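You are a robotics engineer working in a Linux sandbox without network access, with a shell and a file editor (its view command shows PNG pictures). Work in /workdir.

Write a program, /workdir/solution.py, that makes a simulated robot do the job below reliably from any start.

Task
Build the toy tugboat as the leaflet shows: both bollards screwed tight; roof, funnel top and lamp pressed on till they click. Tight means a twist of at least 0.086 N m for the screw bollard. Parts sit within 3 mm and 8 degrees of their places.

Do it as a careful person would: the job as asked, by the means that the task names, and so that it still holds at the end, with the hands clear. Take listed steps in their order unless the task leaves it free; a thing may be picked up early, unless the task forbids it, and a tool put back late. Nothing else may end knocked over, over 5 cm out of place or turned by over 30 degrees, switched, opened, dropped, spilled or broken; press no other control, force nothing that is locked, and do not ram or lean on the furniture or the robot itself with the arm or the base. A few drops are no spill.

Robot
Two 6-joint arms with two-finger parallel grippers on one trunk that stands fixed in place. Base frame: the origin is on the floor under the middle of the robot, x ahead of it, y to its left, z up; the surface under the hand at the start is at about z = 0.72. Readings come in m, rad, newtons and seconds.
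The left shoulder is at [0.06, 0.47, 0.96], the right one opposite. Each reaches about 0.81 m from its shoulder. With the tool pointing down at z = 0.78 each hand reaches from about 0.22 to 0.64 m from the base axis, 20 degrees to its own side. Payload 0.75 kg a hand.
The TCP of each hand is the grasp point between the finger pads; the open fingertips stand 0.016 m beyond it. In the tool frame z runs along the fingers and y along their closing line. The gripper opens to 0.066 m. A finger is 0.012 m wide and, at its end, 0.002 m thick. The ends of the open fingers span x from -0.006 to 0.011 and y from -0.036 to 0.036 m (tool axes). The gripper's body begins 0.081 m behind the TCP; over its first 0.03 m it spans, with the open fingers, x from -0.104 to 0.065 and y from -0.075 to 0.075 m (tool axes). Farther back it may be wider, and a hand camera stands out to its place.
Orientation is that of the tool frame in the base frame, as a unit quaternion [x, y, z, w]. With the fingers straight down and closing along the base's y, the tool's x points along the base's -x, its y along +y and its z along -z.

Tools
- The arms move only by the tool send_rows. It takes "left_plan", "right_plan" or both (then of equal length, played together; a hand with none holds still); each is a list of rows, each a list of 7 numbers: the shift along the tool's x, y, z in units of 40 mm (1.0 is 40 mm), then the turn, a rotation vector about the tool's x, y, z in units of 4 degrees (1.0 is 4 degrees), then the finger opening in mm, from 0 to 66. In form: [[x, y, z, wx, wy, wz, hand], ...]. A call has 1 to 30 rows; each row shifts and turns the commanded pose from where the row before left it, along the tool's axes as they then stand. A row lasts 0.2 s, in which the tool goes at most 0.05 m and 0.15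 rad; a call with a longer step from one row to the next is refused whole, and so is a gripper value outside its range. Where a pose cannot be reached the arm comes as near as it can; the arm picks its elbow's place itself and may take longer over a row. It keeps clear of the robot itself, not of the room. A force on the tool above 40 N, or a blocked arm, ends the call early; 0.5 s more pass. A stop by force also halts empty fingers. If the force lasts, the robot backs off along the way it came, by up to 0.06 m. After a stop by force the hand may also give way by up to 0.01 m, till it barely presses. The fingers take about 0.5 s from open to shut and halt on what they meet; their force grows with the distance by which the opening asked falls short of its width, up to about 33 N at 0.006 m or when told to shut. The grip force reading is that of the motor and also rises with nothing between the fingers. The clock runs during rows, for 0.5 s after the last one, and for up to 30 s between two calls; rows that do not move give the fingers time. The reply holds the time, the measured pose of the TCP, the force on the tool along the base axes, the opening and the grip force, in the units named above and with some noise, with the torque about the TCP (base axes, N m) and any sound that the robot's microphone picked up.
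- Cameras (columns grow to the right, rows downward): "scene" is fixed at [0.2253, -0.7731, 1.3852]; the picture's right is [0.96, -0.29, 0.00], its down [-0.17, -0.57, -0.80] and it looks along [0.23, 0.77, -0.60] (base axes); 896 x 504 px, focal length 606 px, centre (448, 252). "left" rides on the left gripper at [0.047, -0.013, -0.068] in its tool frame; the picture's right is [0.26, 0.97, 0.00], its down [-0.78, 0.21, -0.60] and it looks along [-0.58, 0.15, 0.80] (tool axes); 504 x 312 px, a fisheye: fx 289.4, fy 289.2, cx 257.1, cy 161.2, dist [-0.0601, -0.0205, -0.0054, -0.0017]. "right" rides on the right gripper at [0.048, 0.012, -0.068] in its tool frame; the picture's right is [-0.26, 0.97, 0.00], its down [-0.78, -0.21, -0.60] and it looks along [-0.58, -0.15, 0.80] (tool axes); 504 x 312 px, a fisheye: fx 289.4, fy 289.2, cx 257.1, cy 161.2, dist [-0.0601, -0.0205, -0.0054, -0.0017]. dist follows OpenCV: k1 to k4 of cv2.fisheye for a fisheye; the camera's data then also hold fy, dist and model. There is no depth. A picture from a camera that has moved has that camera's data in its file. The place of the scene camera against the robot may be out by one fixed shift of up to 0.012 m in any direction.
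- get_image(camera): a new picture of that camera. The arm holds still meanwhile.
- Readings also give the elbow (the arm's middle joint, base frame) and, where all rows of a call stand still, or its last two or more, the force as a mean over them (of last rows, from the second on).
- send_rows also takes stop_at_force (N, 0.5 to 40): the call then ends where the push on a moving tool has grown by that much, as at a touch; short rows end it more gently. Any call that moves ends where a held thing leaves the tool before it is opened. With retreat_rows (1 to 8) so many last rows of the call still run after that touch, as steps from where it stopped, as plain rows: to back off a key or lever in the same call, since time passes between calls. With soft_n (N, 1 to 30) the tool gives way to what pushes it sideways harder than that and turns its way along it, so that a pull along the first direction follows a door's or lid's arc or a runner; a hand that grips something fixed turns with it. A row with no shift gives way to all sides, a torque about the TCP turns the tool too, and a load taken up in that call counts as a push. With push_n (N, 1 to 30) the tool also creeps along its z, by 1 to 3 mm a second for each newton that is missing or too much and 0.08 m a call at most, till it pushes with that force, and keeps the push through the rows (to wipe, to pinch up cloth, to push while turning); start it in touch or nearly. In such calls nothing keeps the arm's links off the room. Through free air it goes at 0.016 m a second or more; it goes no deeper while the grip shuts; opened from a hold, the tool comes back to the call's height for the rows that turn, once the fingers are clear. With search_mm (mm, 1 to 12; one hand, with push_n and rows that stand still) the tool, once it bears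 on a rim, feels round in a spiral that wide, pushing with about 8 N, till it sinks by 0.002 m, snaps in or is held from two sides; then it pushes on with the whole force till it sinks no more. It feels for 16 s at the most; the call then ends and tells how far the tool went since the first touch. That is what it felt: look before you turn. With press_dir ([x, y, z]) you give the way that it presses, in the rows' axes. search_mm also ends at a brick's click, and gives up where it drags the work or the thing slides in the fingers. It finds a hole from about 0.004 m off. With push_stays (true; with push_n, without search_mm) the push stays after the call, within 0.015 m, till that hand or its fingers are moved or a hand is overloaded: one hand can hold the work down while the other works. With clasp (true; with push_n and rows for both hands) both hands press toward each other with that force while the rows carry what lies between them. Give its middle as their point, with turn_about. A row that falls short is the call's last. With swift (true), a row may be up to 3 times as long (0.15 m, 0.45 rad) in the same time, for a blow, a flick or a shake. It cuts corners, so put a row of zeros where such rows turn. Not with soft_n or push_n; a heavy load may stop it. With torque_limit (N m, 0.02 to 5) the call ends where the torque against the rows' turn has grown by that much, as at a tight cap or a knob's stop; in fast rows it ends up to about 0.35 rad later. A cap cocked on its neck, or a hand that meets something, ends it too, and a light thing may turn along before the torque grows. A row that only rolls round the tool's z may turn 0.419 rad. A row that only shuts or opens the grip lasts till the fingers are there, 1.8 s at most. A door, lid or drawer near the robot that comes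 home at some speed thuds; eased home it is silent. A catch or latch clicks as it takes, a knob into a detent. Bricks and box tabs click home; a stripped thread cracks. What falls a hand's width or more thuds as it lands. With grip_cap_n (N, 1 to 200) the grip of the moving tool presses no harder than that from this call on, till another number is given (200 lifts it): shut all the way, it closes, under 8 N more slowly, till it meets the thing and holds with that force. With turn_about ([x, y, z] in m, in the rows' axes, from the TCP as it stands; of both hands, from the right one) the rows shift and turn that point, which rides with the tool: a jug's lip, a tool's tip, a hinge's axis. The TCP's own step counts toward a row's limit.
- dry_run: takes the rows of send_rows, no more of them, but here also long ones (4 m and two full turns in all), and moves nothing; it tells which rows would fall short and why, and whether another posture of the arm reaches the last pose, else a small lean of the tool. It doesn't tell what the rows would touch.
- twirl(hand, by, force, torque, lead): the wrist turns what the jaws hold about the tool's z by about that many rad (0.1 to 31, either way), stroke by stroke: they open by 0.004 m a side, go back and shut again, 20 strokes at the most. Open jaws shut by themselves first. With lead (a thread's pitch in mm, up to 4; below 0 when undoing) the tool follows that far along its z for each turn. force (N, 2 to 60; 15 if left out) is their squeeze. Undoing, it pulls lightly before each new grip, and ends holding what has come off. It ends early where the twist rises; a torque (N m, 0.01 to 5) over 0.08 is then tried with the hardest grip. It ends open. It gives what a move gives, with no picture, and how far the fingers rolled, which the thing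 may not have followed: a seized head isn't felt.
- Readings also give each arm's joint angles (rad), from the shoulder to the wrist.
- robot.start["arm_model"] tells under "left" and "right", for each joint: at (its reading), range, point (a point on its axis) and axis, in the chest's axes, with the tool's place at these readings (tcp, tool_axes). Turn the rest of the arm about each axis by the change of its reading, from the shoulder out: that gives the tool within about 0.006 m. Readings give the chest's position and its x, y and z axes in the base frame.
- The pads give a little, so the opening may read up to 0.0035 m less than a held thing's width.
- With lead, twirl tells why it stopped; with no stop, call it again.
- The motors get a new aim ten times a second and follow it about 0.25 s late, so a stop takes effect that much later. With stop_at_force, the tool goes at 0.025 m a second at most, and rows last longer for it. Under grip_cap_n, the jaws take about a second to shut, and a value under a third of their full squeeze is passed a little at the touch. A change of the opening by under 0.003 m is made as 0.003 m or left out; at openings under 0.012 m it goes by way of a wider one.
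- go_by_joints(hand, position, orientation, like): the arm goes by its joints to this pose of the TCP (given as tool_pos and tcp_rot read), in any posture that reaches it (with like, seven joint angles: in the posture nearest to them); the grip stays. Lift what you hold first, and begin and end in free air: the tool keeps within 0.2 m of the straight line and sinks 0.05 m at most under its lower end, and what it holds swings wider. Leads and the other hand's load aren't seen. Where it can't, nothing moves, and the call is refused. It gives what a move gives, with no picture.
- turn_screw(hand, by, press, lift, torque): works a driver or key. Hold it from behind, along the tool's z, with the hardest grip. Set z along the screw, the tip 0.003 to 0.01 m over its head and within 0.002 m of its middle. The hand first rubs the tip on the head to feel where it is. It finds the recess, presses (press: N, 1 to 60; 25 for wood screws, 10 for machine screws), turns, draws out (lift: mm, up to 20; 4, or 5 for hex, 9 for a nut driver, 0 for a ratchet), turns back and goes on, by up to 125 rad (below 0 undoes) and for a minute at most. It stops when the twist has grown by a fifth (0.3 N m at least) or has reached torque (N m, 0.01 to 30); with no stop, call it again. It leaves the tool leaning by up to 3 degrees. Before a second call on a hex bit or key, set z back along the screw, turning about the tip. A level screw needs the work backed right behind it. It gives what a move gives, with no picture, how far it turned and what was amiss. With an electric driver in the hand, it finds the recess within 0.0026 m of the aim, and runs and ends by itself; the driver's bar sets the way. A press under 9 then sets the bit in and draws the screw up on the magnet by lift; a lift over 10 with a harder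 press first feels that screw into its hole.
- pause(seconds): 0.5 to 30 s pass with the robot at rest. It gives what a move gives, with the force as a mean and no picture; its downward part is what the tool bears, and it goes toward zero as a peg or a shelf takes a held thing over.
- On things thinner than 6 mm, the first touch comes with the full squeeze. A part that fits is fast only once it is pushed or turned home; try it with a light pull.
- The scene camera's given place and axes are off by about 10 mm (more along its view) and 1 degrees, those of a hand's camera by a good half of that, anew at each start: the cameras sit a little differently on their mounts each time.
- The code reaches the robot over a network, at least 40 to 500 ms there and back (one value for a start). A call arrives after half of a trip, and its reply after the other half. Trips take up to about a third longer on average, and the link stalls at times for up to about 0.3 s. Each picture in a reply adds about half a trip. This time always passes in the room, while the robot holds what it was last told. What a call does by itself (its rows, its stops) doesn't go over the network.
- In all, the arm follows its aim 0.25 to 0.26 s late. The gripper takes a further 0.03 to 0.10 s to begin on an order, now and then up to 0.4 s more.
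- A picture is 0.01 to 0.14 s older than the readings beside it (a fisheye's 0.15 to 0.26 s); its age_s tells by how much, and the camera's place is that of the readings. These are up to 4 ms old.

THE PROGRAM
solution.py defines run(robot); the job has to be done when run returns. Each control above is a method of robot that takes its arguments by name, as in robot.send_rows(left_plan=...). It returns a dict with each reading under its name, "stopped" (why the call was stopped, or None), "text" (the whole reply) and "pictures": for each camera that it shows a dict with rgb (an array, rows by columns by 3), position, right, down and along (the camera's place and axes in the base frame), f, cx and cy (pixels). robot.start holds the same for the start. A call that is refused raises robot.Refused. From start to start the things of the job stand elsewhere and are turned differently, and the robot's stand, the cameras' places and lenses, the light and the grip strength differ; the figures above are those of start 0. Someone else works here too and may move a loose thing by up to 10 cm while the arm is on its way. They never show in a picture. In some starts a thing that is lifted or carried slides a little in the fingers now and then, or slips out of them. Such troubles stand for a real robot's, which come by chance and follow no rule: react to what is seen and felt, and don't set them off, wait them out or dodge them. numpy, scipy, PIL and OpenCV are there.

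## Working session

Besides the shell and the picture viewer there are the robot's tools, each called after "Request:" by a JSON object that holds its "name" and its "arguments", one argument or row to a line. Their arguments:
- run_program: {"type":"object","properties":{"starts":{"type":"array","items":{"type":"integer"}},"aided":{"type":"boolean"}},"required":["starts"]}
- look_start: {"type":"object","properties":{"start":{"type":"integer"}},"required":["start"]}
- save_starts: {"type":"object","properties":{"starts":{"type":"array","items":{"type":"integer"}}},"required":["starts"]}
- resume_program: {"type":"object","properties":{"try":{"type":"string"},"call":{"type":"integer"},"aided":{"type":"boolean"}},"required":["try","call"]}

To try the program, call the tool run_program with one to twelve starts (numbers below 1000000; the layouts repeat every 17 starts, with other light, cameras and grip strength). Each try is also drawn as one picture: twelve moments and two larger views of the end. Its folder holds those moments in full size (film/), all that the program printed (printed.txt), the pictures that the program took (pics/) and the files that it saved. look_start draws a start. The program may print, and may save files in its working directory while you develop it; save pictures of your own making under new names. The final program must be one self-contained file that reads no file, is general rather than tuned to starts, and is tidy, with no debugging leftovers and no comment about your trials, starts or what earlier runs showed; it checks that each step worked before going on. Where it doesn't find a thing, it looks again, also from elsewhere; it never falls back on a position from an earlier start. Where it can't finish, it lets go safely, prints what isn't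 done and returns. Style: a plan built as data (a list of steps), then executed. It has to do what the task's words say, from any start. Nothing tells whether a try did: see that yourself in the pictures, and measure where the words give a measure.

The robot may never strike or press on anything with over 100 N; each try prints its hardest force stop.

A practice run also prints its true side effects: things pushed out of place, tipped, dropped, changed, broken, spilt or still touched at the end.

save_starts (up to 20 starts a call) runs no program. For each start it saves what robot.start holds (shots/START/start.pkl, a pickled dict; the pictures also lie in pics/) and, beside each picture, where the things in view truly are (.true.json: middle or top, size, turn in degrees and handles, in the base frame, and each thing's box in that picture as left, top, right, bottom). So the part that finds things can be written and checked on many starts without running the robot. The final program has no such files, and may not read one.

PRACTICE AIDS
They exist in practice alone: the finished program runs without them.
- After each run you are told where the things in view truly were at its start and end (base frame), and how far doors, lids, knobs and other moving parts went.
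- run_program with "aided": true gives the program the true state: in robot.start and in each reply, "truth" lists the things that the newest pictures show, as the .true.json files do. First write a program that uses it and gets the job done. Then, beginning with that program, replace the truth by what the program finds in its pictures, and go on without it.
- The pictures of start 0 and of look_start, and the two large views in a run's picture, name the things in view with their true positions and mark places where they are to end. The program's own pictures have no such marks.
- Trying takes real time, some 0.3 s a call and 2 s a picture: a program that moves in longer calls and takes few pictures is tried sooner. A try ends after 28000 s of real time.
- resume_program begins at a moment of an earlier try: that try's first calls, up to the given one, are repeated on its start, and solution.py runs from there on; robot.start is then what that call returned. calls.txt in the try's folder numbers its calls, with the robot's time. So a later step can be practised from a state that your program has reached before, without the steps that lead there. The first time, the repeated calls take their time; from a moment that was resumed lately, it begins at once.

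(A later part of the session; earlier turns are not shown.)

```bash
cd /workdir; wc -l src/*.py; cat src/work.py
```

```text
   309 src/arm.py
   287 src/bench.py
   258 src/geo.py
   185 src/job.py
   214 src/parts.py
   278 src/plan.py
   366 src/scene.py
   162 src/space.py
    37 src/steps.py
   183 src/vis.py
   471 src/work.py
  2750 total
from steps import *
# ---------------------------------------------------------------- picking and placing

STANDING = np.array([2 * MM, 0.4 * MM, 0.2 * MM, 0.012, 0.006, 0.012])
STEADY = np.array([0.3 * MM, 0.3 * MM, 0.4 * MM, 0.012, 0.008, 0.012])
SLIPPING = np.array([1 * MM, 0.3 * MM, 3 * MM, 0.012, 0.06, 0.012])
SLIPS = ((0, 0, 0), (0, 4, 0), (0, -4, 0), (3, 0, 0), (-3, 0, 0), (0, 0, 0.15), (0, 0, -0.15))
SEATED = np.array([1.5 * MM] * 3 + [0.03, 0.03, 0.05])
ON_STUD = np.array([0.7 * MM, 0.7 * MM, 4 * MM, 0.01, 0.01, 0.01])
STIFF, TIGHT = 0.13, 0.18
THREAD, SCREW_GRIP, SCREW_GAP = 1.25 * MM / (2 * np.pi), 20, 5 * MM
KNOB_LOW, KNOB_HIGH = -5.5 * MM, 4.5 * MM
PRESSES = (8, 13, 18, 24, 30, 37, 45, 53)
OFFERS = level([(0, 0), (0, 0), (1.4, 0), (-1.4, 0)], 0) * MM
GROPING = level([(-0.5, 0), (-2, 0), (1, 0), (-3.3, 0), (-1, 1), (-1, -1), (2.4, 0), (-4.5, 0), (-2.5, 1), (-2.5, -1), (0.5, 1), (0.5, -1)], 0) * MM
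CENTRE, HOVER = np.zeros((1, 3)), 22 * MM


class Hand:
    """The arm at work, the part that it holds, and the pose that it is steering for."""

    def __init__(self, bench):
        self.bench, self.arm, self.part = bench, None, None
        self.hold, self.width, self.share, self.balks = np.eye(4), 0.0, 0.0, 0
        self.goal, self.marks, self.owed = np.eye(4), CENTRE, 0.0

    @property
    def load(self):
        return carry(self.hold, self.part.shape.skin(5 * MM)) if self.part else NOTHING

    @property
    def points(self):
        return np.concatenate([hand_points(self.arm, self.width if self.part else self.arm.grip), self.load])

    @property
    def aside(self):
        return self.arm.offset(self.goal, self.marks)[0]

    @property
    def height(self):
        return self.arm.offset(self.goal, self.marks)[1]

    @property
    def emptied(self):
        return self.part is not None and self.arm.opening < self.width - 4 * MM

    def find_in_hand(self, shot, spread, starts):
        """The best fit of the held part from some starts, each a shift across the fingers, a shift down and a pitch."""
        tool, part = self.arm.pose, self.part
        pad = frame(carry(tool, PAD), tool_turn(np.arctan2(-tool[0, 1], tool[1, 1]), 0))
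        company, found = around(self.bench.parts, part), []
        for across, down, pitch in starts:
            start = pad @ frame((across * MM, 0, down * MM), rot_y(pitch)) @ inverse(pad) @ tool @ self.hold
            for part.pose in swivelled([shot], part, start):
                share = fit([shot], company, [part], spread, (8, 5, 3, 2) if len(starts) > 1 else (3, 2), pad, True)[0]
                moved = step_of(inverse(pad) @ part.pose @ inverse(tool @ self.hold) @ pad)
                found.append((share - 0.01 * np.linalg.norm(moved / (MM, MM, MM, 0.05, 0.05, 0.05)), inverse(tool) @ part.pose))
                found[-1] += (moved,)  #DEV
        note('    in hand', len(starts), *max(found, key=lambda trial: trial[0])[::2])  #DEV
        return max(found, key=lambda trial: trial[0])[:2]

    def look(self, *doubtful, **options):
        """Take a picture; a part in the hand is found anew in it, and counts as having slid only if that plainly shows."""
        arm, part = self.arm, self.part
        if not part:
            return self.bench.look(arm, *doubtful, **options)
        if self.emptied:
            raise Setback(f"the {part.kind.name} has slipped out")
        part.pose = arm.pose @ self.hold
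        shot = self.bench.look(arm, part, *doubtful, **options)
        if not self.share:
            self.share, self.hold = self.find_in_hand(shot, STANDING, [(across, 0, 0) for across in (0, -2.5, 2.5)])
        else:
            share, hold = self.find_in_hand(shot, STEADY, [(0, 0, 0)])
            if share < 0.7:
                better, slid = self.find_in_hand(shot, SLIPPING, SLIPS)
                before, after = (shot.picture.project(carry(inverse(arm.mount) @ each, part.shape.vertices)) for each in (hold, slid))
                note('    slid?', better - share, np.linalg.norm(after - before, axis=1).mean())  #DEV
                plain = share < max(self.share - 0.12, 0.4) and np.linalg.norm(after - before, axis=1).mean() > 4
                if better > share + (0.05 if plain else 0.22):
                    hold = slid
            self.hold = hold
        part.pose = arm.pose @ self.hold
        note('  look', shot.quality, 'trim', step_of(inverse(arm.pose) @ arm.trim @ arm.pose), 'host', shot.moved, shot)  #DEV
        return shot

    def confirm(self, part, spread=NEARBY * (0.5, 0.5, 1, 1, 1, 0.3)):
        """See that a part is where it is thought to be, and correct its place."""
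        before = part.pose  #DEV
        shot = self.look(part)
        if part.kind is DECK_PLATE and turn_about([shot], self.bench.parts, part):
            raise Setback("the deck lies the other way round")
        worth, count = merit([shot], self.bench.parts, part, spread, (12, 8, 5, 3, 2))
        note('  look', shot.quality, 'trim', step_of(inverse(self.arm.pose) @ self.arm.trim @ self.arm.pose), 'part', (worth, count), step_of(inverse(before) @ part.pose), shot.moved, shot)  #DEV
        if worth < LIKELY and count > 25:
            self.bench.lose(part)
            raise Setback(f"the {part.kind.name} is not where it was")

    def face(self, part, *eyes):
        """Bring a camera before a part, from another side than some eyes; tells whether one can get there."""
        ground = self.bench.ground()
        for arm in (self.arm, *self.bench.arms):
            joints = arm and viewpoint(arm, ground, part.middle, max(0.16, 1.5 * part.shape.radius), eyes, 0.85)
            if joints is not None:
                self.arm, arm.grip = arm, WIDE_OPEN
                self.bench.travel(arm, joints, ground)
                return True
        return False

    def sits(self, part, place, short, above=0.0):
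        """Find a part that is in its place, `short` of it or where it was left; tells whether it sits, or is up to `above` higher."""
        bench, left, shots = self.bench, [part.pose] + [part.pose @ END_FOR_END] * (part.kind in OBLONG), [self.look(part)]
        for slack in (1.0, 1.4):
            seat, trials = place(), []
            for part.pose in (*swivelled(shots, part, seat), lifted(seat, short), *left):
                trials.append((merit(shots, bench.parts, part, SEATED)[0], part.pose))
            worth, part.pose = max(trials, key=lambda trial: trial[0])
            aside, height, turn = part.misfit(seat)
            note('  sits?', np.array([t[0] for t in trials]) * 100, aside / MM, height / MM, np.degrees(turn), shots[-1].moved, shots[-1])  #DEV
            if worth * slack > 0.8 and max(aside, height - above, -height) < 1.8 * MM * slack and turn < 0.07 * slack:
                return True
            if slack == 1 and self.face(part, shots[0].camera[:3, 3]):
                shots.append(self.look(part))
        if worth < LIKELY:
            bench.lose(part)
        return False

    def clearance(self, goal, ground, least):
        """How far above a pose the hand and its load are clear of everything, as far as the arm reaches."""
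        heights = np.arange(least, 0.12, 0.005)
        poses = np.array([lifted(goal, height) for height in heights])
        count = max(int(np.cumprod(self.arm.reaches(poses)).sum()), 1)
        return heights[ground.room(poses[:count], self.points).argmax()]

    def vantage(self, goal, ground, height):
        """A pose above the goal, drawn back so that the camera sees where the fingers are going."""
        above, tilt = lifted(goal, height), np.pi - lean(goal)
        backward = unit(-goal[:3, 2] * (1, 1, 0)) * min(height * np.tan(max(tilt - 0.25, 0)), 0.04) * (goal[2, 0] < 0)
        for share in (1, 0.5):
            poses = np.array([shifted(above, backward * share * k) for k in (0, 0.5, 1)])
            room = ground.room(poses, self.points)
            if self.arm.reaches(poses).all() and room.min() == room[0]:
                return poses[-1]
        return above

    def opening_for(self, pose, width, ground):
        """The opening that leaves the fingers about as much room on their outer sides as toward a part between them."""
        openings = np.minimum(width + 2 * np.array([2.5, 4, 6, 8]) * MM, WIDE_OPEN)
        rooms = [ground.room(pose[None], paired(FINGER_POINTS, opening))[0] for opening in openings]
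        return openings[np.minimum((openings - width) / 2, np.array([0, 1, 2, 3, 5, 8, 8])[rooms] * MM).argmax()]

    def approach(self, goal, least):
        """Go to where the camera sees a goal from above; gives the height over the goal."""
        ground = self.bench.ground(self.part)
        height = self.clearance(goal, ground, least)
        joints = self.arm.joints_at(self.vantage(goal, ground, height))
        if not np.isfinite(joints).all():
            raise Setback(f"the {self.arm.side} arm is too short")
        self.bench.travel(self.arm, joints, ground, self.load)
        return height

    def come_down(self, goal, marks, start, end):
        """Go over the goal at one height and straight down to another."""
        self.goal, self.marks, self.owed = goal, marks, 0.0
        self.arm.follow(self.arm.lines(lifted(goal, start), lifted(goal, end)), settle=3 if self.part else 1)

    def steer(self, drop=0.0, circle=0.0, calm=False):
        """Steer for the goal, and keep count of how far the arm has fallen short on its way down: that is how hard it pushes."""
        before = self.height
        if calm:
            self.arm.sink(self.marks.mean(0), drop)
        else:
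            self.arm.steer(self.goal, self.marks, drop, circle)
        sunk = max(before - self.height, 0)
        self.owed = max(drop - sunk + self.owed * (sunk < max(0.6 * drop, 1.5 * MM)), 0)
        note('    steer', drop / MM, circle / MM, (carry(self.arm.pose, self.marks) - carry(self.goal, self.marks)).mean(0) / MM, self.aside / MM, 'owed', self.owed / MM, 'F', self.arm.force)  #DEV

    def centre(self, within, times=3):
        for _ in range(times):
            if self.aside > within:
                self.steer()

    def lower(self, height, give=5 * MM, stride=10 * MM, guided=-1.0, calm=False):
        """Go down till the marks are at a height over their places, or till the arm is held up by `give`.

        Below the height `guided` the seat leads the part, and the goal gives way to it."""
        before = self.height
        for _ in range(40):
            gap, sunk, before = self.height - height, before - self.height, self.height
            if gap < 0.7 * MM or self.owed > give + (sunk > 2 * MM) * (stride - give - 1.5 * MM):
                break
            self.steer(np.clip(gap - self.owed, 1.5 * MM, stride - self.owed), calm=calm)
            if self.height < guided:
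                self.goal = shifted(self.goal, (carry(self.arm.pose, self.marks) - carry(self.goal, self.marks)).mean(0) * (0.3, 0.3, 0))

    def rise(self, least=25 * MM):
        """Go straight up till all is clear, and back to where the place just left shows."""
        arm, start, ground = self.arm, self.arm.pose, self.bench.ground(self.part)
        height = self.clearance(start, ground, least)
        try:
            path = arm.lines(lifted(start, height), self.vantage(start, ground, height), pace=0.7)
        except Setback:
            path = arm.path_to(arm.joints, raised(arm, arm.joints, start[2, 3] + height), 0.5)
        arm.follow(path, free=False, settle=0 if self.part else 2)

    def close_on(self, move):
        """Bring the fingers down beside a part and shut them on it; by a lying pennant they go right down to its flag."""
        arm, part = move.arm, move.part
        self.arm, arm.grip = arm, self.opening_for(part.pose @ move.tool, move.width, self.bench.ground(part))
        height = self.approach(part.pose @ move.tool, PICK_RISE)
        self.confirm(part)
        goal = part.pose @ move.tool
        arm.shunned.append(goal)
        self.come_down(goal, PAD + np.outer((-0.5, 0.5), (0, move.width, 0)), height, min(part.top - carry(goal, PAD)[2] + 8 * MM, height - 10 * MM))
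        self.centre(max((arm.grip - move.width) / 4, 1.5 * MM))
        self.lower(-MM if part.kind is PENNANT and not part.upright else MM)
        self.centre(1.5 * MM, 1)
        if self.height > 3 * MM:
            raise Setback(f"the fingers did not get down beside the {part.kind.name}")
        arm.set_grip(0, grip_cap_n=200)
        note('  gripped', arm.opening / MM, move.width / MM, self.aside / MM, self.height / MM)  #DEV
        if arm.opening < 2 * MM and part.kind is CABIN_BOX:
            part.pose = part.pose @ END_FOR_END  # its white post hardly shows on a white table, and may be at the other end
        elif arm.opening < 2 * MM:
            self.bench.lose(part)
        if not -5 * MM < arm.opening - move.width < 2 * MM:
            raise Setback(f"the fingers did not close on the {part.kind.name}")

    def take(self, move):
        """Grip a part, see how it sits in the fingers, and lift it."""
        self.close_on(move)
        miss = step_of(frame(-PAD) @ inverse(self.arm.pose) @ self.goal @ frame(PAD)) * (1, 0, 1, 0, 1, 0)
        self.part, self.width, self.share, self.balks = move.part, self.arm.opening + MM, 0.0, 0
        self.hold = frame(PAD) @ nudge(miss) @ frame(-PAD) @ inverse(move.tool)
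        self.look(spread=DRIFT / 2)
        self.rise(PICK_RISE)
        self.arm.shunned.pop()

    def turn_back(self, part, seat):
        """Turn a part that has swivelled in its seat toward its proper heading, without lifting it."""
        move, share = plan_turn(self.bench, part, seat)
        self.close_on(move)
        arm, angle, axis = self.arm, wrap(heading(seat) - heading(part.pose)) * share, part.pose[:3, 3]
        note('  turn back', np.degrees(angle), share, move.toll)  #DEV
        self.goal, part.pose = spun(arm.pose, angle, axis), spun(part.pose, angle, axis)
        arm.follow(arm.lines(spun(arm.pose, angle / 2, axis), self.goal), free=False, settle=2)
        arm.ease_off()
        arm.set_grip(self.opening_for(arm.pose, move.width, self.bench.ground(part)))
        self.rise()
        arm.shunned.pop()

    @property
    def grips(self):
        return Grips(self.part.kind, [(inverse(self.hold), self.width, 0)])

    def bring(self, place, depth, marks, host=None):
        """Hold the part just over its place; gives a function that takes aim anew from a fresh picture."""
        station = Station([self.arm], self.grips, place(), depth + HOVER, RELEASE_GAP).among(self.bench.ground(self.part))
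        if not np.isfinite(station.least.min()):
            self.arm.shunned.extend(station.tools)
            raise Setback(f"the {self.part.kind.name} cannot be placed as it is held")
        twin = station.best_twin(0, 0)

        def take_aim(spread=DRIFT / 2):
            self.look(spread=spread, host=host)
            self.goal, self.marks = place() @ twin @ inverse(self.hold), carry(self.hold @ inverse(twin), marks)

        height = self.approach(place() @ twin @ inverse(self.hold), depth + HOVER)
        take_aim(DRIFT)
        self.come_down(self.goal, self.marks, height, depth + 9 * MM)
        take_aim()
        return take_aim

    def insert(self, step, take_aim):
        """Lower the part into its seat, feeling round for the way in wherever it is held up; tells whether it went in."""
        if step.wobbly:
            self.centre(0.5 * MM, 5)
            self.lower(step.rests, 4 * MM, 6 * MM, calm=True)
        else:
            self.centre(1.2 * MM)
            self.lower(step.depth + 3 * MM)
            self.centre(1.0 * MM, 1)
        for count in range(3 if step.wobbly else 7):
            if count:
                if count % 3 == 0:
                    take_aim()
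                self.steer(max(4.5 * MM - self.owed, MM * (self.owed < 7 * MM)), min(2 + count, 7) * MM)
            self.lower(step.rests - 3 * MM, 3 * MM, 5 * MM, step.depth - 3 * MM)
            if self.height < step.rests + (min(2.5 * MM, (step.depth - step.rests) / 2) if count else 0.7 * MM):
                return self.aside < 6 * MM
        return False

    def press(self):
        """Push the part down ever harder, till it clicks or something gives way."""
        arm, clicks, start = self.arm, self.arm.link.clicks, self.arm.pose
        for force in PRESSES:
            try:
                arm.push(start, self.marks.mean(0), force)
            except Setback:
                if arm.link.clicks == clicks:
                    raise
            note('  press', force, self.height / MM, self.aside / MM, arm.force, str({k: v for k, v in arm.link.reply.items() if not k.startswith(('left', 'right', 'chest', 'pictures', 'text', 'truth', 'clock', 'stopped'))}))  #DEV
            if arm.link.clicks > clicks or self.height < -6 * MM:
                break

    def left_behind(self, seat):
        """Whether the fingers have slid down a part that has stayed in its seat."""
        arm, part = self.arm, self.part
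        arm.ease_off()
        shot, shares = self.bench.look(arm, part), []
        for part.pose in (arm.pose @ self.hold, seat):
            shares.append(fit([shot], around(self.bench.parts, part), [part], SEATED, (6, 4, 2), held=True)[0])
        note('  left behind?', shares, self.height / MM, arm.opening / MM, shot)  #DEV
        return self.emptied or self.height > -4 * MM or shares[1] > shares[0]

    def put(self, step, place, host):
        """Put the held part in its place and, if that is asked, press it on; tells whether all went well.

        A part that is held up on its way in is lifted, and offered again a little to one side."""
        arm, clicks, take_aim = self.arm, self.arm.link.clicks, self.bring(place, step.depth, step.marks, host)
        balked = []
        for offer in GROPING if step.wobbly else OFFERS:
            if balked:
                arm.ease_off()
                self.come_down(self.goal, self.marks, step.depth + 8 * MM, step.depth + 8 * MM)
                take_aim()
            self.goal = shifted(self.goal, rot_z(heading(self.goal)) @ offer)
            went_in = self.insert(step, take_aim)
            note('  put', went_in, self.height / MM, self.aside / MM)  #DEV
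            low = min(step.rests + 3.2 * MM, np.median(balked) - 3.5 * MM if balked and step.wobbly else 1)
            if step.fasten != "press":
                if went_in or self.height < step.depth - 4 * MM and self.aside < 4 * MM:
                    return went_in
            elif arm.link.clicks > clicks or self.height < low and self.aside < 4 * MM:
                if arm.link.clicks == clicks:
                    self.press()
                if arm.link.clicks > clicks or self.left_behind(place()):
                    return arm.link.clicks > clicks
                break
            balked.append(self.height)
        arm.shunned.append(self.goal)
        raise Setback(f"the {self.part.kind.name} did not go in")

    def let_go(self):
        arm, part = self.arm, self.part
        arm.ease_off()
        part.pose, self.part = arm.pose @ self.hold, None
        arm.set_grip(self.opening_for(arm.pose, self.width, self.bench.ground(part)))
        note('  opened', arm.opening / MM, arm.grip / MM, (arm.pose @ self.hold - part.pose)[:3, 3] / MM)  #DEV
        self.rise()

    def set_down(self, pose):
        part = self.part
        self.bring(lambda: pose, 0.0, CENTRE)
        self.lower(-3 * MM, 2.5 * MM, 5 * MM)
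        if self.height > 4.5 * MM:
            self.bench.blocked.append(pose[:3, 3])
            raise Setback(f"something is in the way of the {part.kind.name}")
        self.let_go()
        resting = self.goal @ self.hold
        part.pose = shifted(resting, (part.middle - carry(resting, part.shape.middle)) * (1, 1, 0))
        self.confirm(part)

    def put_away(self):
        """Put the held part on a free spot of the board, upright if the grip allows it; if that keeps failing, right where it is."""
        part, here, self.balks = self.part, self.arm.pose[:3, 3], self.balks + 1
        for rests in (part.kind.rests[:1], part.kind.rests[1:]) * (self.balks < 4):
            spot = best_spot(self.bench, self.bench.ground(part), self.grips, [self.arm], rests,
                             lambda spot: spot.least.min() + 10 * np.linalg.norm(spot.pose[:3, 3] - here))
            if spot is not None:
                return self.set_down(spot.pose)
        self.goal, self.marks, self.owed = lifted(self.arm.pose, -0.3), PAD[None], 0.0
        self.lower(0.0, 3 * MM, 8 * MM)
        self.let_go()
        self.bench.lose(part)

    def recover(self):
        """After a setback: get clear of the work, with an empty hand."""
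        arm = self.arm
        if arm is None:
            return
        arm.ease_off()
        if self.emptied:
            self.bench.lose(self.part, carry(arm.pose, PAD))
            self.part = None
        if not self.part and arm.grip == 0:
            arm.set_grip(arm.opening + 6 * MM)
        if self.bench.ground(self.part).room(arm.pose[None], self.points)[0] < AMPLE:
            self.rise()
        if self.part:
            self.put_away()

    def push(self, part, stroke):
        """Move a part along the board with a fingertip, without bearing down on it, and find it again."""
        arm, before, count = stroke.arm, part.middle, int(np.linalg.norm(stroke.shift) / (8 * MM)) + 1
        self.arm, arm.grip = arm, stroke.opening
        height = self.approach(stroke.tool, PICK_RISE)
        self.confirm(part)
        arm.shunned.append(stroke.tool)
        self.come_down(shifted(stroke.tool, part.middle - before), stroke.tip[None], height, stroke.depth + 8 * MM)
        self.centre(1.2 * MM)
        self.lower(0.0)
        if self.height > 3 * MM:
            raise Setback(f"the finger did not get down to the {part.kind.name}")
        for ahead in [stroke.shift / count] * count + [0]:
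            self.goal = shifted(self.goal, ahead)
            self.steer(min(self.height, 5 * MM - self.owed))
        note('  pushed', self.height / MM, self.aside / MM, arm.force)  #DEV
        self.bench.lose(part, part.middle + stroke.shift)
        self.rise(PICK_RISE)
        self.bench.seek()
        if all(np.linalg.norm(other.middle - part.middle) > 5 * MM for other in self.bench.loose(part.kind)):
            arm.shunned.pop()

    def wring(self, poses, width, squeeze, stiff):
        """Grip a knob and turn it through some poses; gives the pose that was reached and the twist that was felt.

        A stiff knob is turned in short legs, as the twist comes and goes while the pads slide over its corners.
        The twist counts only while the fingers are at the knob's height, where they rub on nothing else."""
        arm, twist, self.goal, self.owed = self.arm, 0.0, poses[0], 0.0
        first = self.height  #DEV
        if self.height < -3.5 * MM:
            arm.follow(arm.lines(lifted(self.goal, 3 * MM)), free=False, settle=1)
        self.lower(1.5 * MM)
        self.centre(2 * MM, 2)
        second = self.height  #DEV
        arm.set_grip(0, grip_cap_n=squeeze)
        if abs(arm.opening - width) > 2.5 * MM:
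            raise Setback("the fingers did not close on the bollard")
        third = self.height  #DEV
        path = lifted(poses[1:], min(self.height, 0))
        for leg in np.split(path[:7], range(3, len(path[:7]))) if stiff else [path]:
            if twist > TIGHT or not KNOB_LOW < self.height < KNOB_HIGH:
                break
            stopped = arm.turn(leg, **{} if stiff else {"torque_limit": STIFF})
            twist = max(twist, (TIGHT if stopped else arm.twist) * (self.height > KNOB_LOW - MM))
            note('      stroke leg', len(leg), stopped, arm.twist, self.height / MM, arm.opening / MM, str(arm.link.reply.get('heard')))  #DEV
        note('    stroke', 'TEST' * bool(stiff), twist, 'H', np.array([first, second, third, self.height]) / MM)  #DEV
        return np.linalg.norm(poses[:, :3, :3] - arm.pose[:3, :3], axis=(1, 2)).argmin(), twist

    def screw(self, part, seat):
        """Turn a bollard down its stud stroke by stroke till the twist rises, and then on till it reads TIGHT."""
        pinch = part.kind.pinches[0]
        opening = pinch.width + 2 * SCREW_GAP
        arm, swing = plan_swing(self.bench.arms, self.bench.ground(part), carry(seat, pinch.point), opening)
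        self.arm, arm.grip = arm, opening
        arm.shunned.append(swing[0])
        height = self.approach(swing[0], PICK_RISE)
        self.confirm(part, ON_STUD)
        to_go, stiff, squeeze = max(part.pose[2, 3] - seat[2, 3], 0) / THREAD, False, SCREW_GRIP
        note('  screw', arm.side, len(swing), np.degrees(np.arccos(-swing[0][2, 2])), step_of(inverse(seat) @ part.pose), 'to go', to_go)  #DEV
        swing[:, :2, 3] += part.pose[:2, 3] - seat[:2, 3]
        self.come_down(swing[0], PAD[None], height, to_go * THREAD + 15 * MM)
        self.centre(1.5 * MM)
        for _ in range(int((to_go + 5 * np.pi) / (len(swing) - 1) / SWING_STEP) + 18):
            poses = lifted(swing, max(to_go - 1, 0) * THREAD)
            at, twist = self.wring(poses, pinch.width, squeeze, stiff)
            to_go -= at * SWING_STEP
            note('      stroke: to go', to_go)  #DEV
            arm.ease_off()
            arm.set_grip(opening)
            arm.get_in_step()
            part.pose = lifted(seat, max(to_go, 0) * THREAD)
            if stiff and twist > TIGHT:
                arm.shunned.pop()
                return self.rise()
            if stiff and twist > STIFF:
                squeeze = min(squeeze + 3, SCREW_GRIP + 9)
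            stiff = twist > STIFF
            arm.follow(arm.joints_at(poses[list(range(at, -1, -1)) + [0]]), free=False)
        raise Setback("the bollard did not come tight")
```

```bash
cd /workdir; for r in runs/043_*; do echo == $r; awk '/SCANNED/{f=1} f' $r/log.txt | grep -v "steer\|in hand\|  look\|opened\|found\|saved\|stroke" | cut -c1-170; done
```

```text
== runs/043_start104
 356   SCANNED [-0.1 -0.2 -0.1]
 357   low route 3 [246.0 238.2]
 360     slid? 0.06 0.94
 362     slid? 0.06 0.93
 372   put True 0.37 0.83
 373   press 8 0.15 0.70 [-1.7 -2.2 7.2] {}
 374   press 13 -0.08 0.91 [-0.5 -0.2 11.5] {}
 375   press 18 -0.24 0.92 [0.5 2.0 14.0] {}
 376   press 24 -0.91 1.26 [-0.8 0.1 17.1] {}
 377   press 30 -3.27 0.68 [-0.9 -1.3 19.6] {'heard': 'snap'}
 381   sits? [118.2 66.5 119.2] 3.22 -1.32 1.18 None/boat/[1.2 0.4 0.3] o0381
 385   sits? [113.6 65.2 114.4] 0.84 -0.20 2.27 None/boat/[1.6 0.7 0.4] o0385
 385 time lamp 634 real 898 cpu 44
 399 inspect o0399 o0399 o0399 o0399
 399    deck 1.28 1464 [0.3 0.4 0.1]
 399    cabin 1.15 1581 [0.7 0.1 0.7]
 399    wheelhouse 1.17 620 [0.3 0.1 1.6]
 399    roof 1.21 774 [0.4 -0.0 0.6]
 399    mast 1.19 44 [0.1 0.5 0.3]
 399    pennant 1.20 283 [0.5 0.3 1.3]
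 399    lamp 1.14 177 [0.2 0.1 0.6]
 399 time inspection 657 real 919 cpu 46
 404 time winding up 668 real 926 cpu 46
== runs/043_start24
 356   SCANNED [-0.4 0.2 -0.1]
 357   low route 11 [242833.4 238081.0 238078.9 13641.0 13640.9 13640.9]
 360     slid? -0.00 0.92
 362     slid? 0.05 1.00
 370   put True 1.29 1.24
 371   press 8 1.10 1.29 [-1.1 -2.3 10.6] {}
 372   press 13 0.60 2.21 [-0.1 2.2 15.5] {}
 373   press 18 -0.10 1.78 [-1.4 0.4 18.0] {'heard': 'snap'}
 377   sits? [125.8 66.7 127.7] 1.64 -0.93 0.75 None/boat/[1.2 -0.2 0.0] o0377
 377 time lamp 706 real 1012 cpu 45
 391 inspect o0391 o0391 o0391 o0391
 391    deck 1.32 1226 [1.6 0.4 0.2]
 391    cabin 1.20 1512 [0.5 0.3 0.4]
 391    wheelhouse 1.23 482 [0.5 0.0 0.7]
 391    roof 1.23 711 [0.7 0.3 0.3]
 391    mast 1.12 36 [0.7 0.4 0.4]
 391    pennant 1.21 301 [0.8 0.3 0.5]
 391    lamp 1.18 214 [0.5 -0.1 0.5]
 391 time inspection 732 real 1036 cpu 48
 396 time winding up 744 real 1046 cpu 48
== runs/043_start305
 357   SCANNED [-0.0 0.0 -0.0]
 358   low route 5 [249.3 238.6 238.5]
 361     slid? -0.01 0.51
 363     slid? 0.02 0.56
 374   put True 0.92 0.48
 375   press 8 0.82 0.49 [-0.1 -0.1 8.0] {}
 376   press 13 -0.18 0.81 [1.4 0.2 12.3] {'heard': 'snap'}
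 380   sits? [122.6 61.7 120.8] 1.84 -1.00 0.39 None/boat/[-0.6 0.7 -0.5] o0380
 384   sits? [122.6 61.9 122.4] 0.59 -0.87 0.46 None/boat/[-0.2 1.3 -0.2] o0384
 384 time lamp 731 real 967 cpu 47
 398 inspect o0398 o0398 o0398 o0398
 398    deck 1.33 1516 [0.6 0.3 0.2]
 398    cabin 1.16 1637 [0.5 0.1 0.5]
 398    wheelhouse 1.12 552 [0.7 -0.0 1.0]
 398    roof 1.25 855 [0.4 -0.1 0.4]
 398    mast 1.22 56 [0.3 0.2 0.2]
 398    pennant 1.16 407 [0.4 0.2 1.3]
 398    lamp 1.25 292 [0.2 0.0 0.3]
 398 time inspection 757 real 991 cpu 50
 403 time winding up 769 real 1000 cpu 50
== runs/043_start308
 351   SCANNED [0.6 0.1 -0.1]
 352   low route 3 [237.3 228.9]
 355     slid? 0.20 0.63
 357     slid? 0.18 1.36
 364   put False 7.37 1.00
 367     slid? 0.14 1.11
 375   put False 7.18 0.97
 378     slid? 0.14 1.01
 389   put True 1.32 0.27
 390   press 8 0.48 1.94 [-2.4 0.8 7.0] {}
 391   press 13 0.28 2.23 [-3.5 1.6 12.1] {}
 392   press 18 -0.32 2.75 [-2.2 1.8 15.8] {}
 393   press 24 -1.43 3.55 [-0.9 1.2 18.2] {'heard': 'snap'}
 397   sits? [119.6 121.3 122.3] 0.82 1.39 1.77 None/boat/[1.7 -0.5 -0.4] o0397
 397 time lamp 692 real 1057 cpu 53
 413 inspect o0413 o0413 o0413 o0413
 413    deck 1.27 1539 [0.9 0.2 0.3]
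 413    cabin 1.16 1605 [0.5 0.0 0.8]
 413    wheelhouse 1.22 640 [0.2 -0.0 1.5]
 413    roof 1.20 750 [0.3 0.1 0.4]
 413    mast 1.21 33 [0.2 0.3 0.1]
 413    pennant 1.26 264 [1.0 0.2 2.5]
 413    lamp 1.16 182 [0.5 0.3 0.8]
 413 time inspection 724 real 1084 cpu 55
 418 time winding up 735 real 1090 cpu 56
== runs/043_start322
 329   SCANNED [-0.3 -0.2 0.0]
 330   low route 3 [246.2 239.5]
 333     slid? 0.02 0.74
 335     slid? -0.00 0.82
 343   put False 7.72 2.31
 346     slid? 0.04 0.50
 355   put False 7.75 2.53
 358     slid? 0.02 0.73
 366   put False 7.60 1.08
 369     slid? 0.05 0.56
 379   put True 1.06 0.73
 380   press 8 -0.07 0.19 [-2.4 -2.6 10.6] {}
 381   press 13 -0.13 1.00 [-0.6 -0.6 12.7] {}
 382   press 18 -1.00 0.86 [-0.2 0.6 14.8] {'heard': 'snap'}
 386   sits? [115.2 62.2 124.1] 3.74 -1.66 1.37 None/boat/[0.2 -2.3 -0.2] o0386
 390   sits? [119.6 66.2 118.8] 0.19 -0.85 0.95 None/boat/[-0.2 -1.1 -0.1] o0390
 390 time lamp 666 real 1008 cpu 49
 404 inspect o0404 o0404 o0404 o0404
 404    deck 1.36 1515 [0.7 0.2 0.1]
 404    cabin 1.20 1582 [0.8 0.1 0.6]
 404    wheelhouse 1.20 544 [0.2 0.1 1.1]
 404    roof 1.25 811 [0.3 0.3 0.4]
 404    mast 1.26 63 [0.2 0.5 0.3]
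 404    pennant 1.21 423 [0.5 0.3 0.5]
 404    lamp 1.25 295 [0.3 0.1 0.8]
 404 time inspection 690 real 1030 cpu 52
 409 time winding up 700 real 1037 cpu 52
== runs/043_start327
 366   SCANNED [0.1 -0.3 0.1]
 367   low route 3 [241.9 236.4]
 370     slid? -0.00 0.05
 372     slid? 0.06 0.68
 383   put True 1.29 1.34
 384   press 8 0.96 0.88 [-0.5 0.0 6.6] {}
 385   press 13 0.78 0.91 [0.4 -0.7 11.3] {}
 386   press 18 0.52 1.23 [-1.3 -0.3 14.0] {}
 387   press 24 0.35 1.24 [0.7 0.4 19.5] {}
 388   press 30 -0.83 0.43 [1.4 0.4 22.2] {'heard': 'snap'}
 392   sits? [119.8 54.1 123.9] 2.38 -1.16 0.56 None/boat/[-0.3 1.1 1.4] o0392
 396   sits? [117.7 55.2 118.4] 0.48 -0.70 0.47 None/boat/[-0.7 1.0 1.2] o0396
 396 time lamp 664 real 971 cpu 48
 410 inspect o0410 o0410 o0410 o0410
 410    deck 1.30 1327 [0.5 0.6 0.1]
 410    cabin 1.19 1471 [0.4 0.3 0.5]
 410    wheelhouse 1.21 516 [0.6 0.4 1.0]
 410    roof 1.25 755 [0.2 0.4 0.1]
 410    mast 1.28 71 [0.4 0.1 0.5]
 410    pennant 1.19 360 [0.8 0.6 0.7]
 410    lamp 1.13 258 [0.1 -0.3 0.4]
 410 time inspection 686 real 992 cpu 51
 415 time winding up 697 real 999 cpu 51
== runs/043_start344
 753   SCANNED [-0.2 -1.1 -0.1]
 754   low route 3 [241.4 235.8]
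 757     slid? 0.04 0.70
 759     slid? 0.02 0.39
 765   put False 7.67 1.52
 768     slid? -0.00 0.73
 776   put False 8.07 1.21
 779     slid? 0.01 0.39
 788   put False 6.55 1.22
 791     slid? 0.02 1.27
 800   put False 7.39 0.74
 803     slid? 0.01 0.28
 811   put False 6.42 1.78
 814     slid? -0.01 1.16
 822   put False 6.33 0.61
 825     slid? -0.03 0.26
 832   put False 5.61 0.64
 835     slid? 0.01 0.59
 844   put False 6.81 0.65
 847     slid? 0.00 0.45
 856   put False 6.29 0.98
 859     slid? 0.03 0.40
 866   put True 0.55 0.45
 867   press 8 -0.20 1.13 [-0.8 -0.3 9.7] {'stops so far': '1, the hardest at 45 N'}
 868   press 13 -1.07 1.51 [-1.7 -1.1 14.7] {'stops so far': '1, the hardest at 45 N'}
 869   press 18 -1.17 1.80 [-1.9 -1.4 17.3] {'stops so far': '1, the hardest at 45 N'}
 870   press 24 -1.45 1.95 [0.6 2.4 20.4] {'stops so far': '1, the hardest at 45 N'}
 871   press 30 -16.69 2.15 [0.9 2.0 20.3] {'heard': 'snap', 'stops so far': '1, the hardest at 45 N'}
 875   sits? [116.1 56.3 33.2] 1.68 -0.79 1.14 None/boat/[2.1 0.0 0.2] o0875
 875 time lamp 1599 real 2165 cpu 253
 889 inspect o0889 o0889 o0889 o0889
 889    deck 1.31 1361 [1.1 0.4 0.2]
 889    cabin 1.15 1490 [0.1 0.0 0.4]
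 889    wheelhouse 1.26 463 [0.6 0.0 1.2]
 889    roof 0.95 774 [0.9 0.3 0.5]
 889    mast 1.05 133 [0.7 -0.0 0.7]
 889    lamp 1.14 137 [0.9 -0.1 0.3]
 889 time inspection 1621 real 2186 cpu 256
 894 time winding up 1631 real 2192 cpu 256
== runs/043_start35
 393   SCANNED [-0.4 -0.2 -0.1]
 394   low route 3 [247.6 240.1]
 397     slid? 0.04 0.29
 399     slid? 0.02 0.23
 408   put False 5.76 1.23
 411     slid? -0.00 0.12
 421   put False 5.75 0.50
 424     slid? 0.01 0.11
 432   put False 5.59 0.97
 435     slid? 0.02 0.28
 444   put False 5.81 1.47
 447     slid? 0.04 0.68
 455   put False 6.25 0.23
 458     slid? -0.00 0.13
 467   put False 5.78 2.30
 470     slid? 0.00 0.88
 479   put False 5.57 1.54
 482     slid? 0.04 0.20
 489   put True -1.02 2.71
 490   press 8 -1.52 3.16 [3.3 2.7 12.6] {}
 491   press 13 -1.21 4.31 [-1.5 -1.7 15.0] {}
 492   press 18 -1.42 4.42 [-2.1 -1.7 18.2] {}
 493   press 24 -2.81 5.17 [4.3 4.9 23.8] {'heard': 'snap'}
 497   sits? [128.5 69.7 126.5] 1.25 -1.07 1.92 None/boat/[0.9 -0.4 -0.2] o0497
 497 time lamp 895 real 1328 cpu 66
 511 inspect o0511 o0511 o0511 o0511
 511    deck 1.34 1517 [0.5 0.4 0.3]
 511    cabin 1.16 1577 [0.8 0.3 0.6]
 511    wheelhouse 1.15 563 [0.5 0.2 1.3]
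 511    roof 1.21 777 [0.7 0.1 0.6]
 511    mast 1.25 76 [0.3 0.3 0.6]
 511    pennant 1.19 356 [0.7 0.4 0.8]
 511    lamp 1.22 155 [0.2 0.1 0.5]
 511 time inspection 920 real 1349 cpu 69
 516 time winding up 931 real 1357 cpu 69
== runs/043_start36
 387   SCANNED [-0.3 0.1 -0.2]
 388   low route 3 [246.1 237.1]
 391     slid? 0.11 1.02
 393     slid? 0.01 0.55
 402   put True 1.25 0.17
 403   press 8 0.82 0.95 [1.3 -0.4 8.4] {}
 404   press 13 0.63 0.92 [-0.9 -0.7 12.3] {}
 405   press 18 0.07 1.51 [-0.5 -0.3 14.5] {}
 406   press 24 -1.10 1.51 [2.5 2.1 18.3] {'heard': 'snap'}
 410   sits? [122.2 67.2 124.9] 1.61 -1.02 0.50 None/boat/[1.9 -2.0 0.6] o0410
 410 time lamp 682 real 994 cpu 49
 424 inspect o0424 o0424 o0424 o0424
 424    deck 1.31 1434 [0.5 0.2 0.1]
 424    cabin 1.16 1580 [1.0 0.0 0.4]
 424    wheelhouse 1.14 579 [0.2 0.1 1.7]
 424    roof 1.17 655 [0.4 0.4 0.4]
 424    mast 1.13 22 [0.6 0.5 0.3]
 424    pennant 1.18 110 [0.3 0.3 0.6]
 424    lamp 1.15 17 [0.2 0.2 0.1]
 424 time inspection 708 real 1018 cpu 52
 429 time winding up 718 real 1026 cpu 52
== runs/043_start50
 357   SCANNED [-0.4 0.5 -0.0]
 358   low route 3 [244.9 239.1]
 361     slid? 0.02 0.98
 363     slid? 0.07 0.67
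 371   put False 7.72 1.59
 374     slid? 0.06 0.58
 385   put True -0.47 0.44
 386   press 8 -0.77 0.42 [-0.7 -0.2 7.3] {}
 387   press 13 -1.16 0.56 [-0.4 0.9 10.4] {}
 388   press 18 -1.53 0.69 [0.4 1.8 15.2] {}
 389   press 24 -1.91 0.99 [0.7 0.3 18.3] {}
 390   press 30 -2.53 0.85 [-0.2 -0.4 20.9] {'heard': 'snap'}
 394   sits? [127.8 71.3 130.4] 2.55 -0.95 0.33 None/boat/[0.8 -0.6 -0.1] o0394
 398   sits? [124.9 63.5 124.4] 0.15 -0.42 0.64 None/boat/[1.0 0.6 -0.1] o0398
 398 time lamp 680 real 963 cpu 48
 412 inspect o0412 o0412 o0412 o0412
 412    deck 1.33 1508 [0.8 0.3 0.2]
 412    cabin 1.17 1576 [0.7 -0.0 0.5]
 412    wheelhouse 1.19 543 [0.4 -0.2 0.8]
 412    roof 1.26 839 [0.2 0.2 0.6]
 412    mast 1.19 58 [0.3 0.5 0.2]
 412    pennant 1.21 416 [1.2 0.4 6.9]
 416   sits? [118.0 118.4 94.2 115.4] 1.83 0.19 7.70 None/boat/[1.1 1.1 0.1] o0416
 419   sits? [126.7 128.3 124.1 128.0] 1.82 0.32 7.95 None/boat/[1.4 0.9 -0.0] o0419
 427   gripped 12.60 14.00 0.68 -1.33
 427   turn back 7.89 1 17.39
 432   sits? [128.2 124.5 126.6 125.4] 0.30 -0.03 3.71 None/boat/[1.7 1.1 -0.3] o0432
 432    lamp 1.25 293 [0.5 0.1 0.4]
 432 time inspection 737 real 1026 cpu 54
 437 time winding up 747 real 1035 cpu 54
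```

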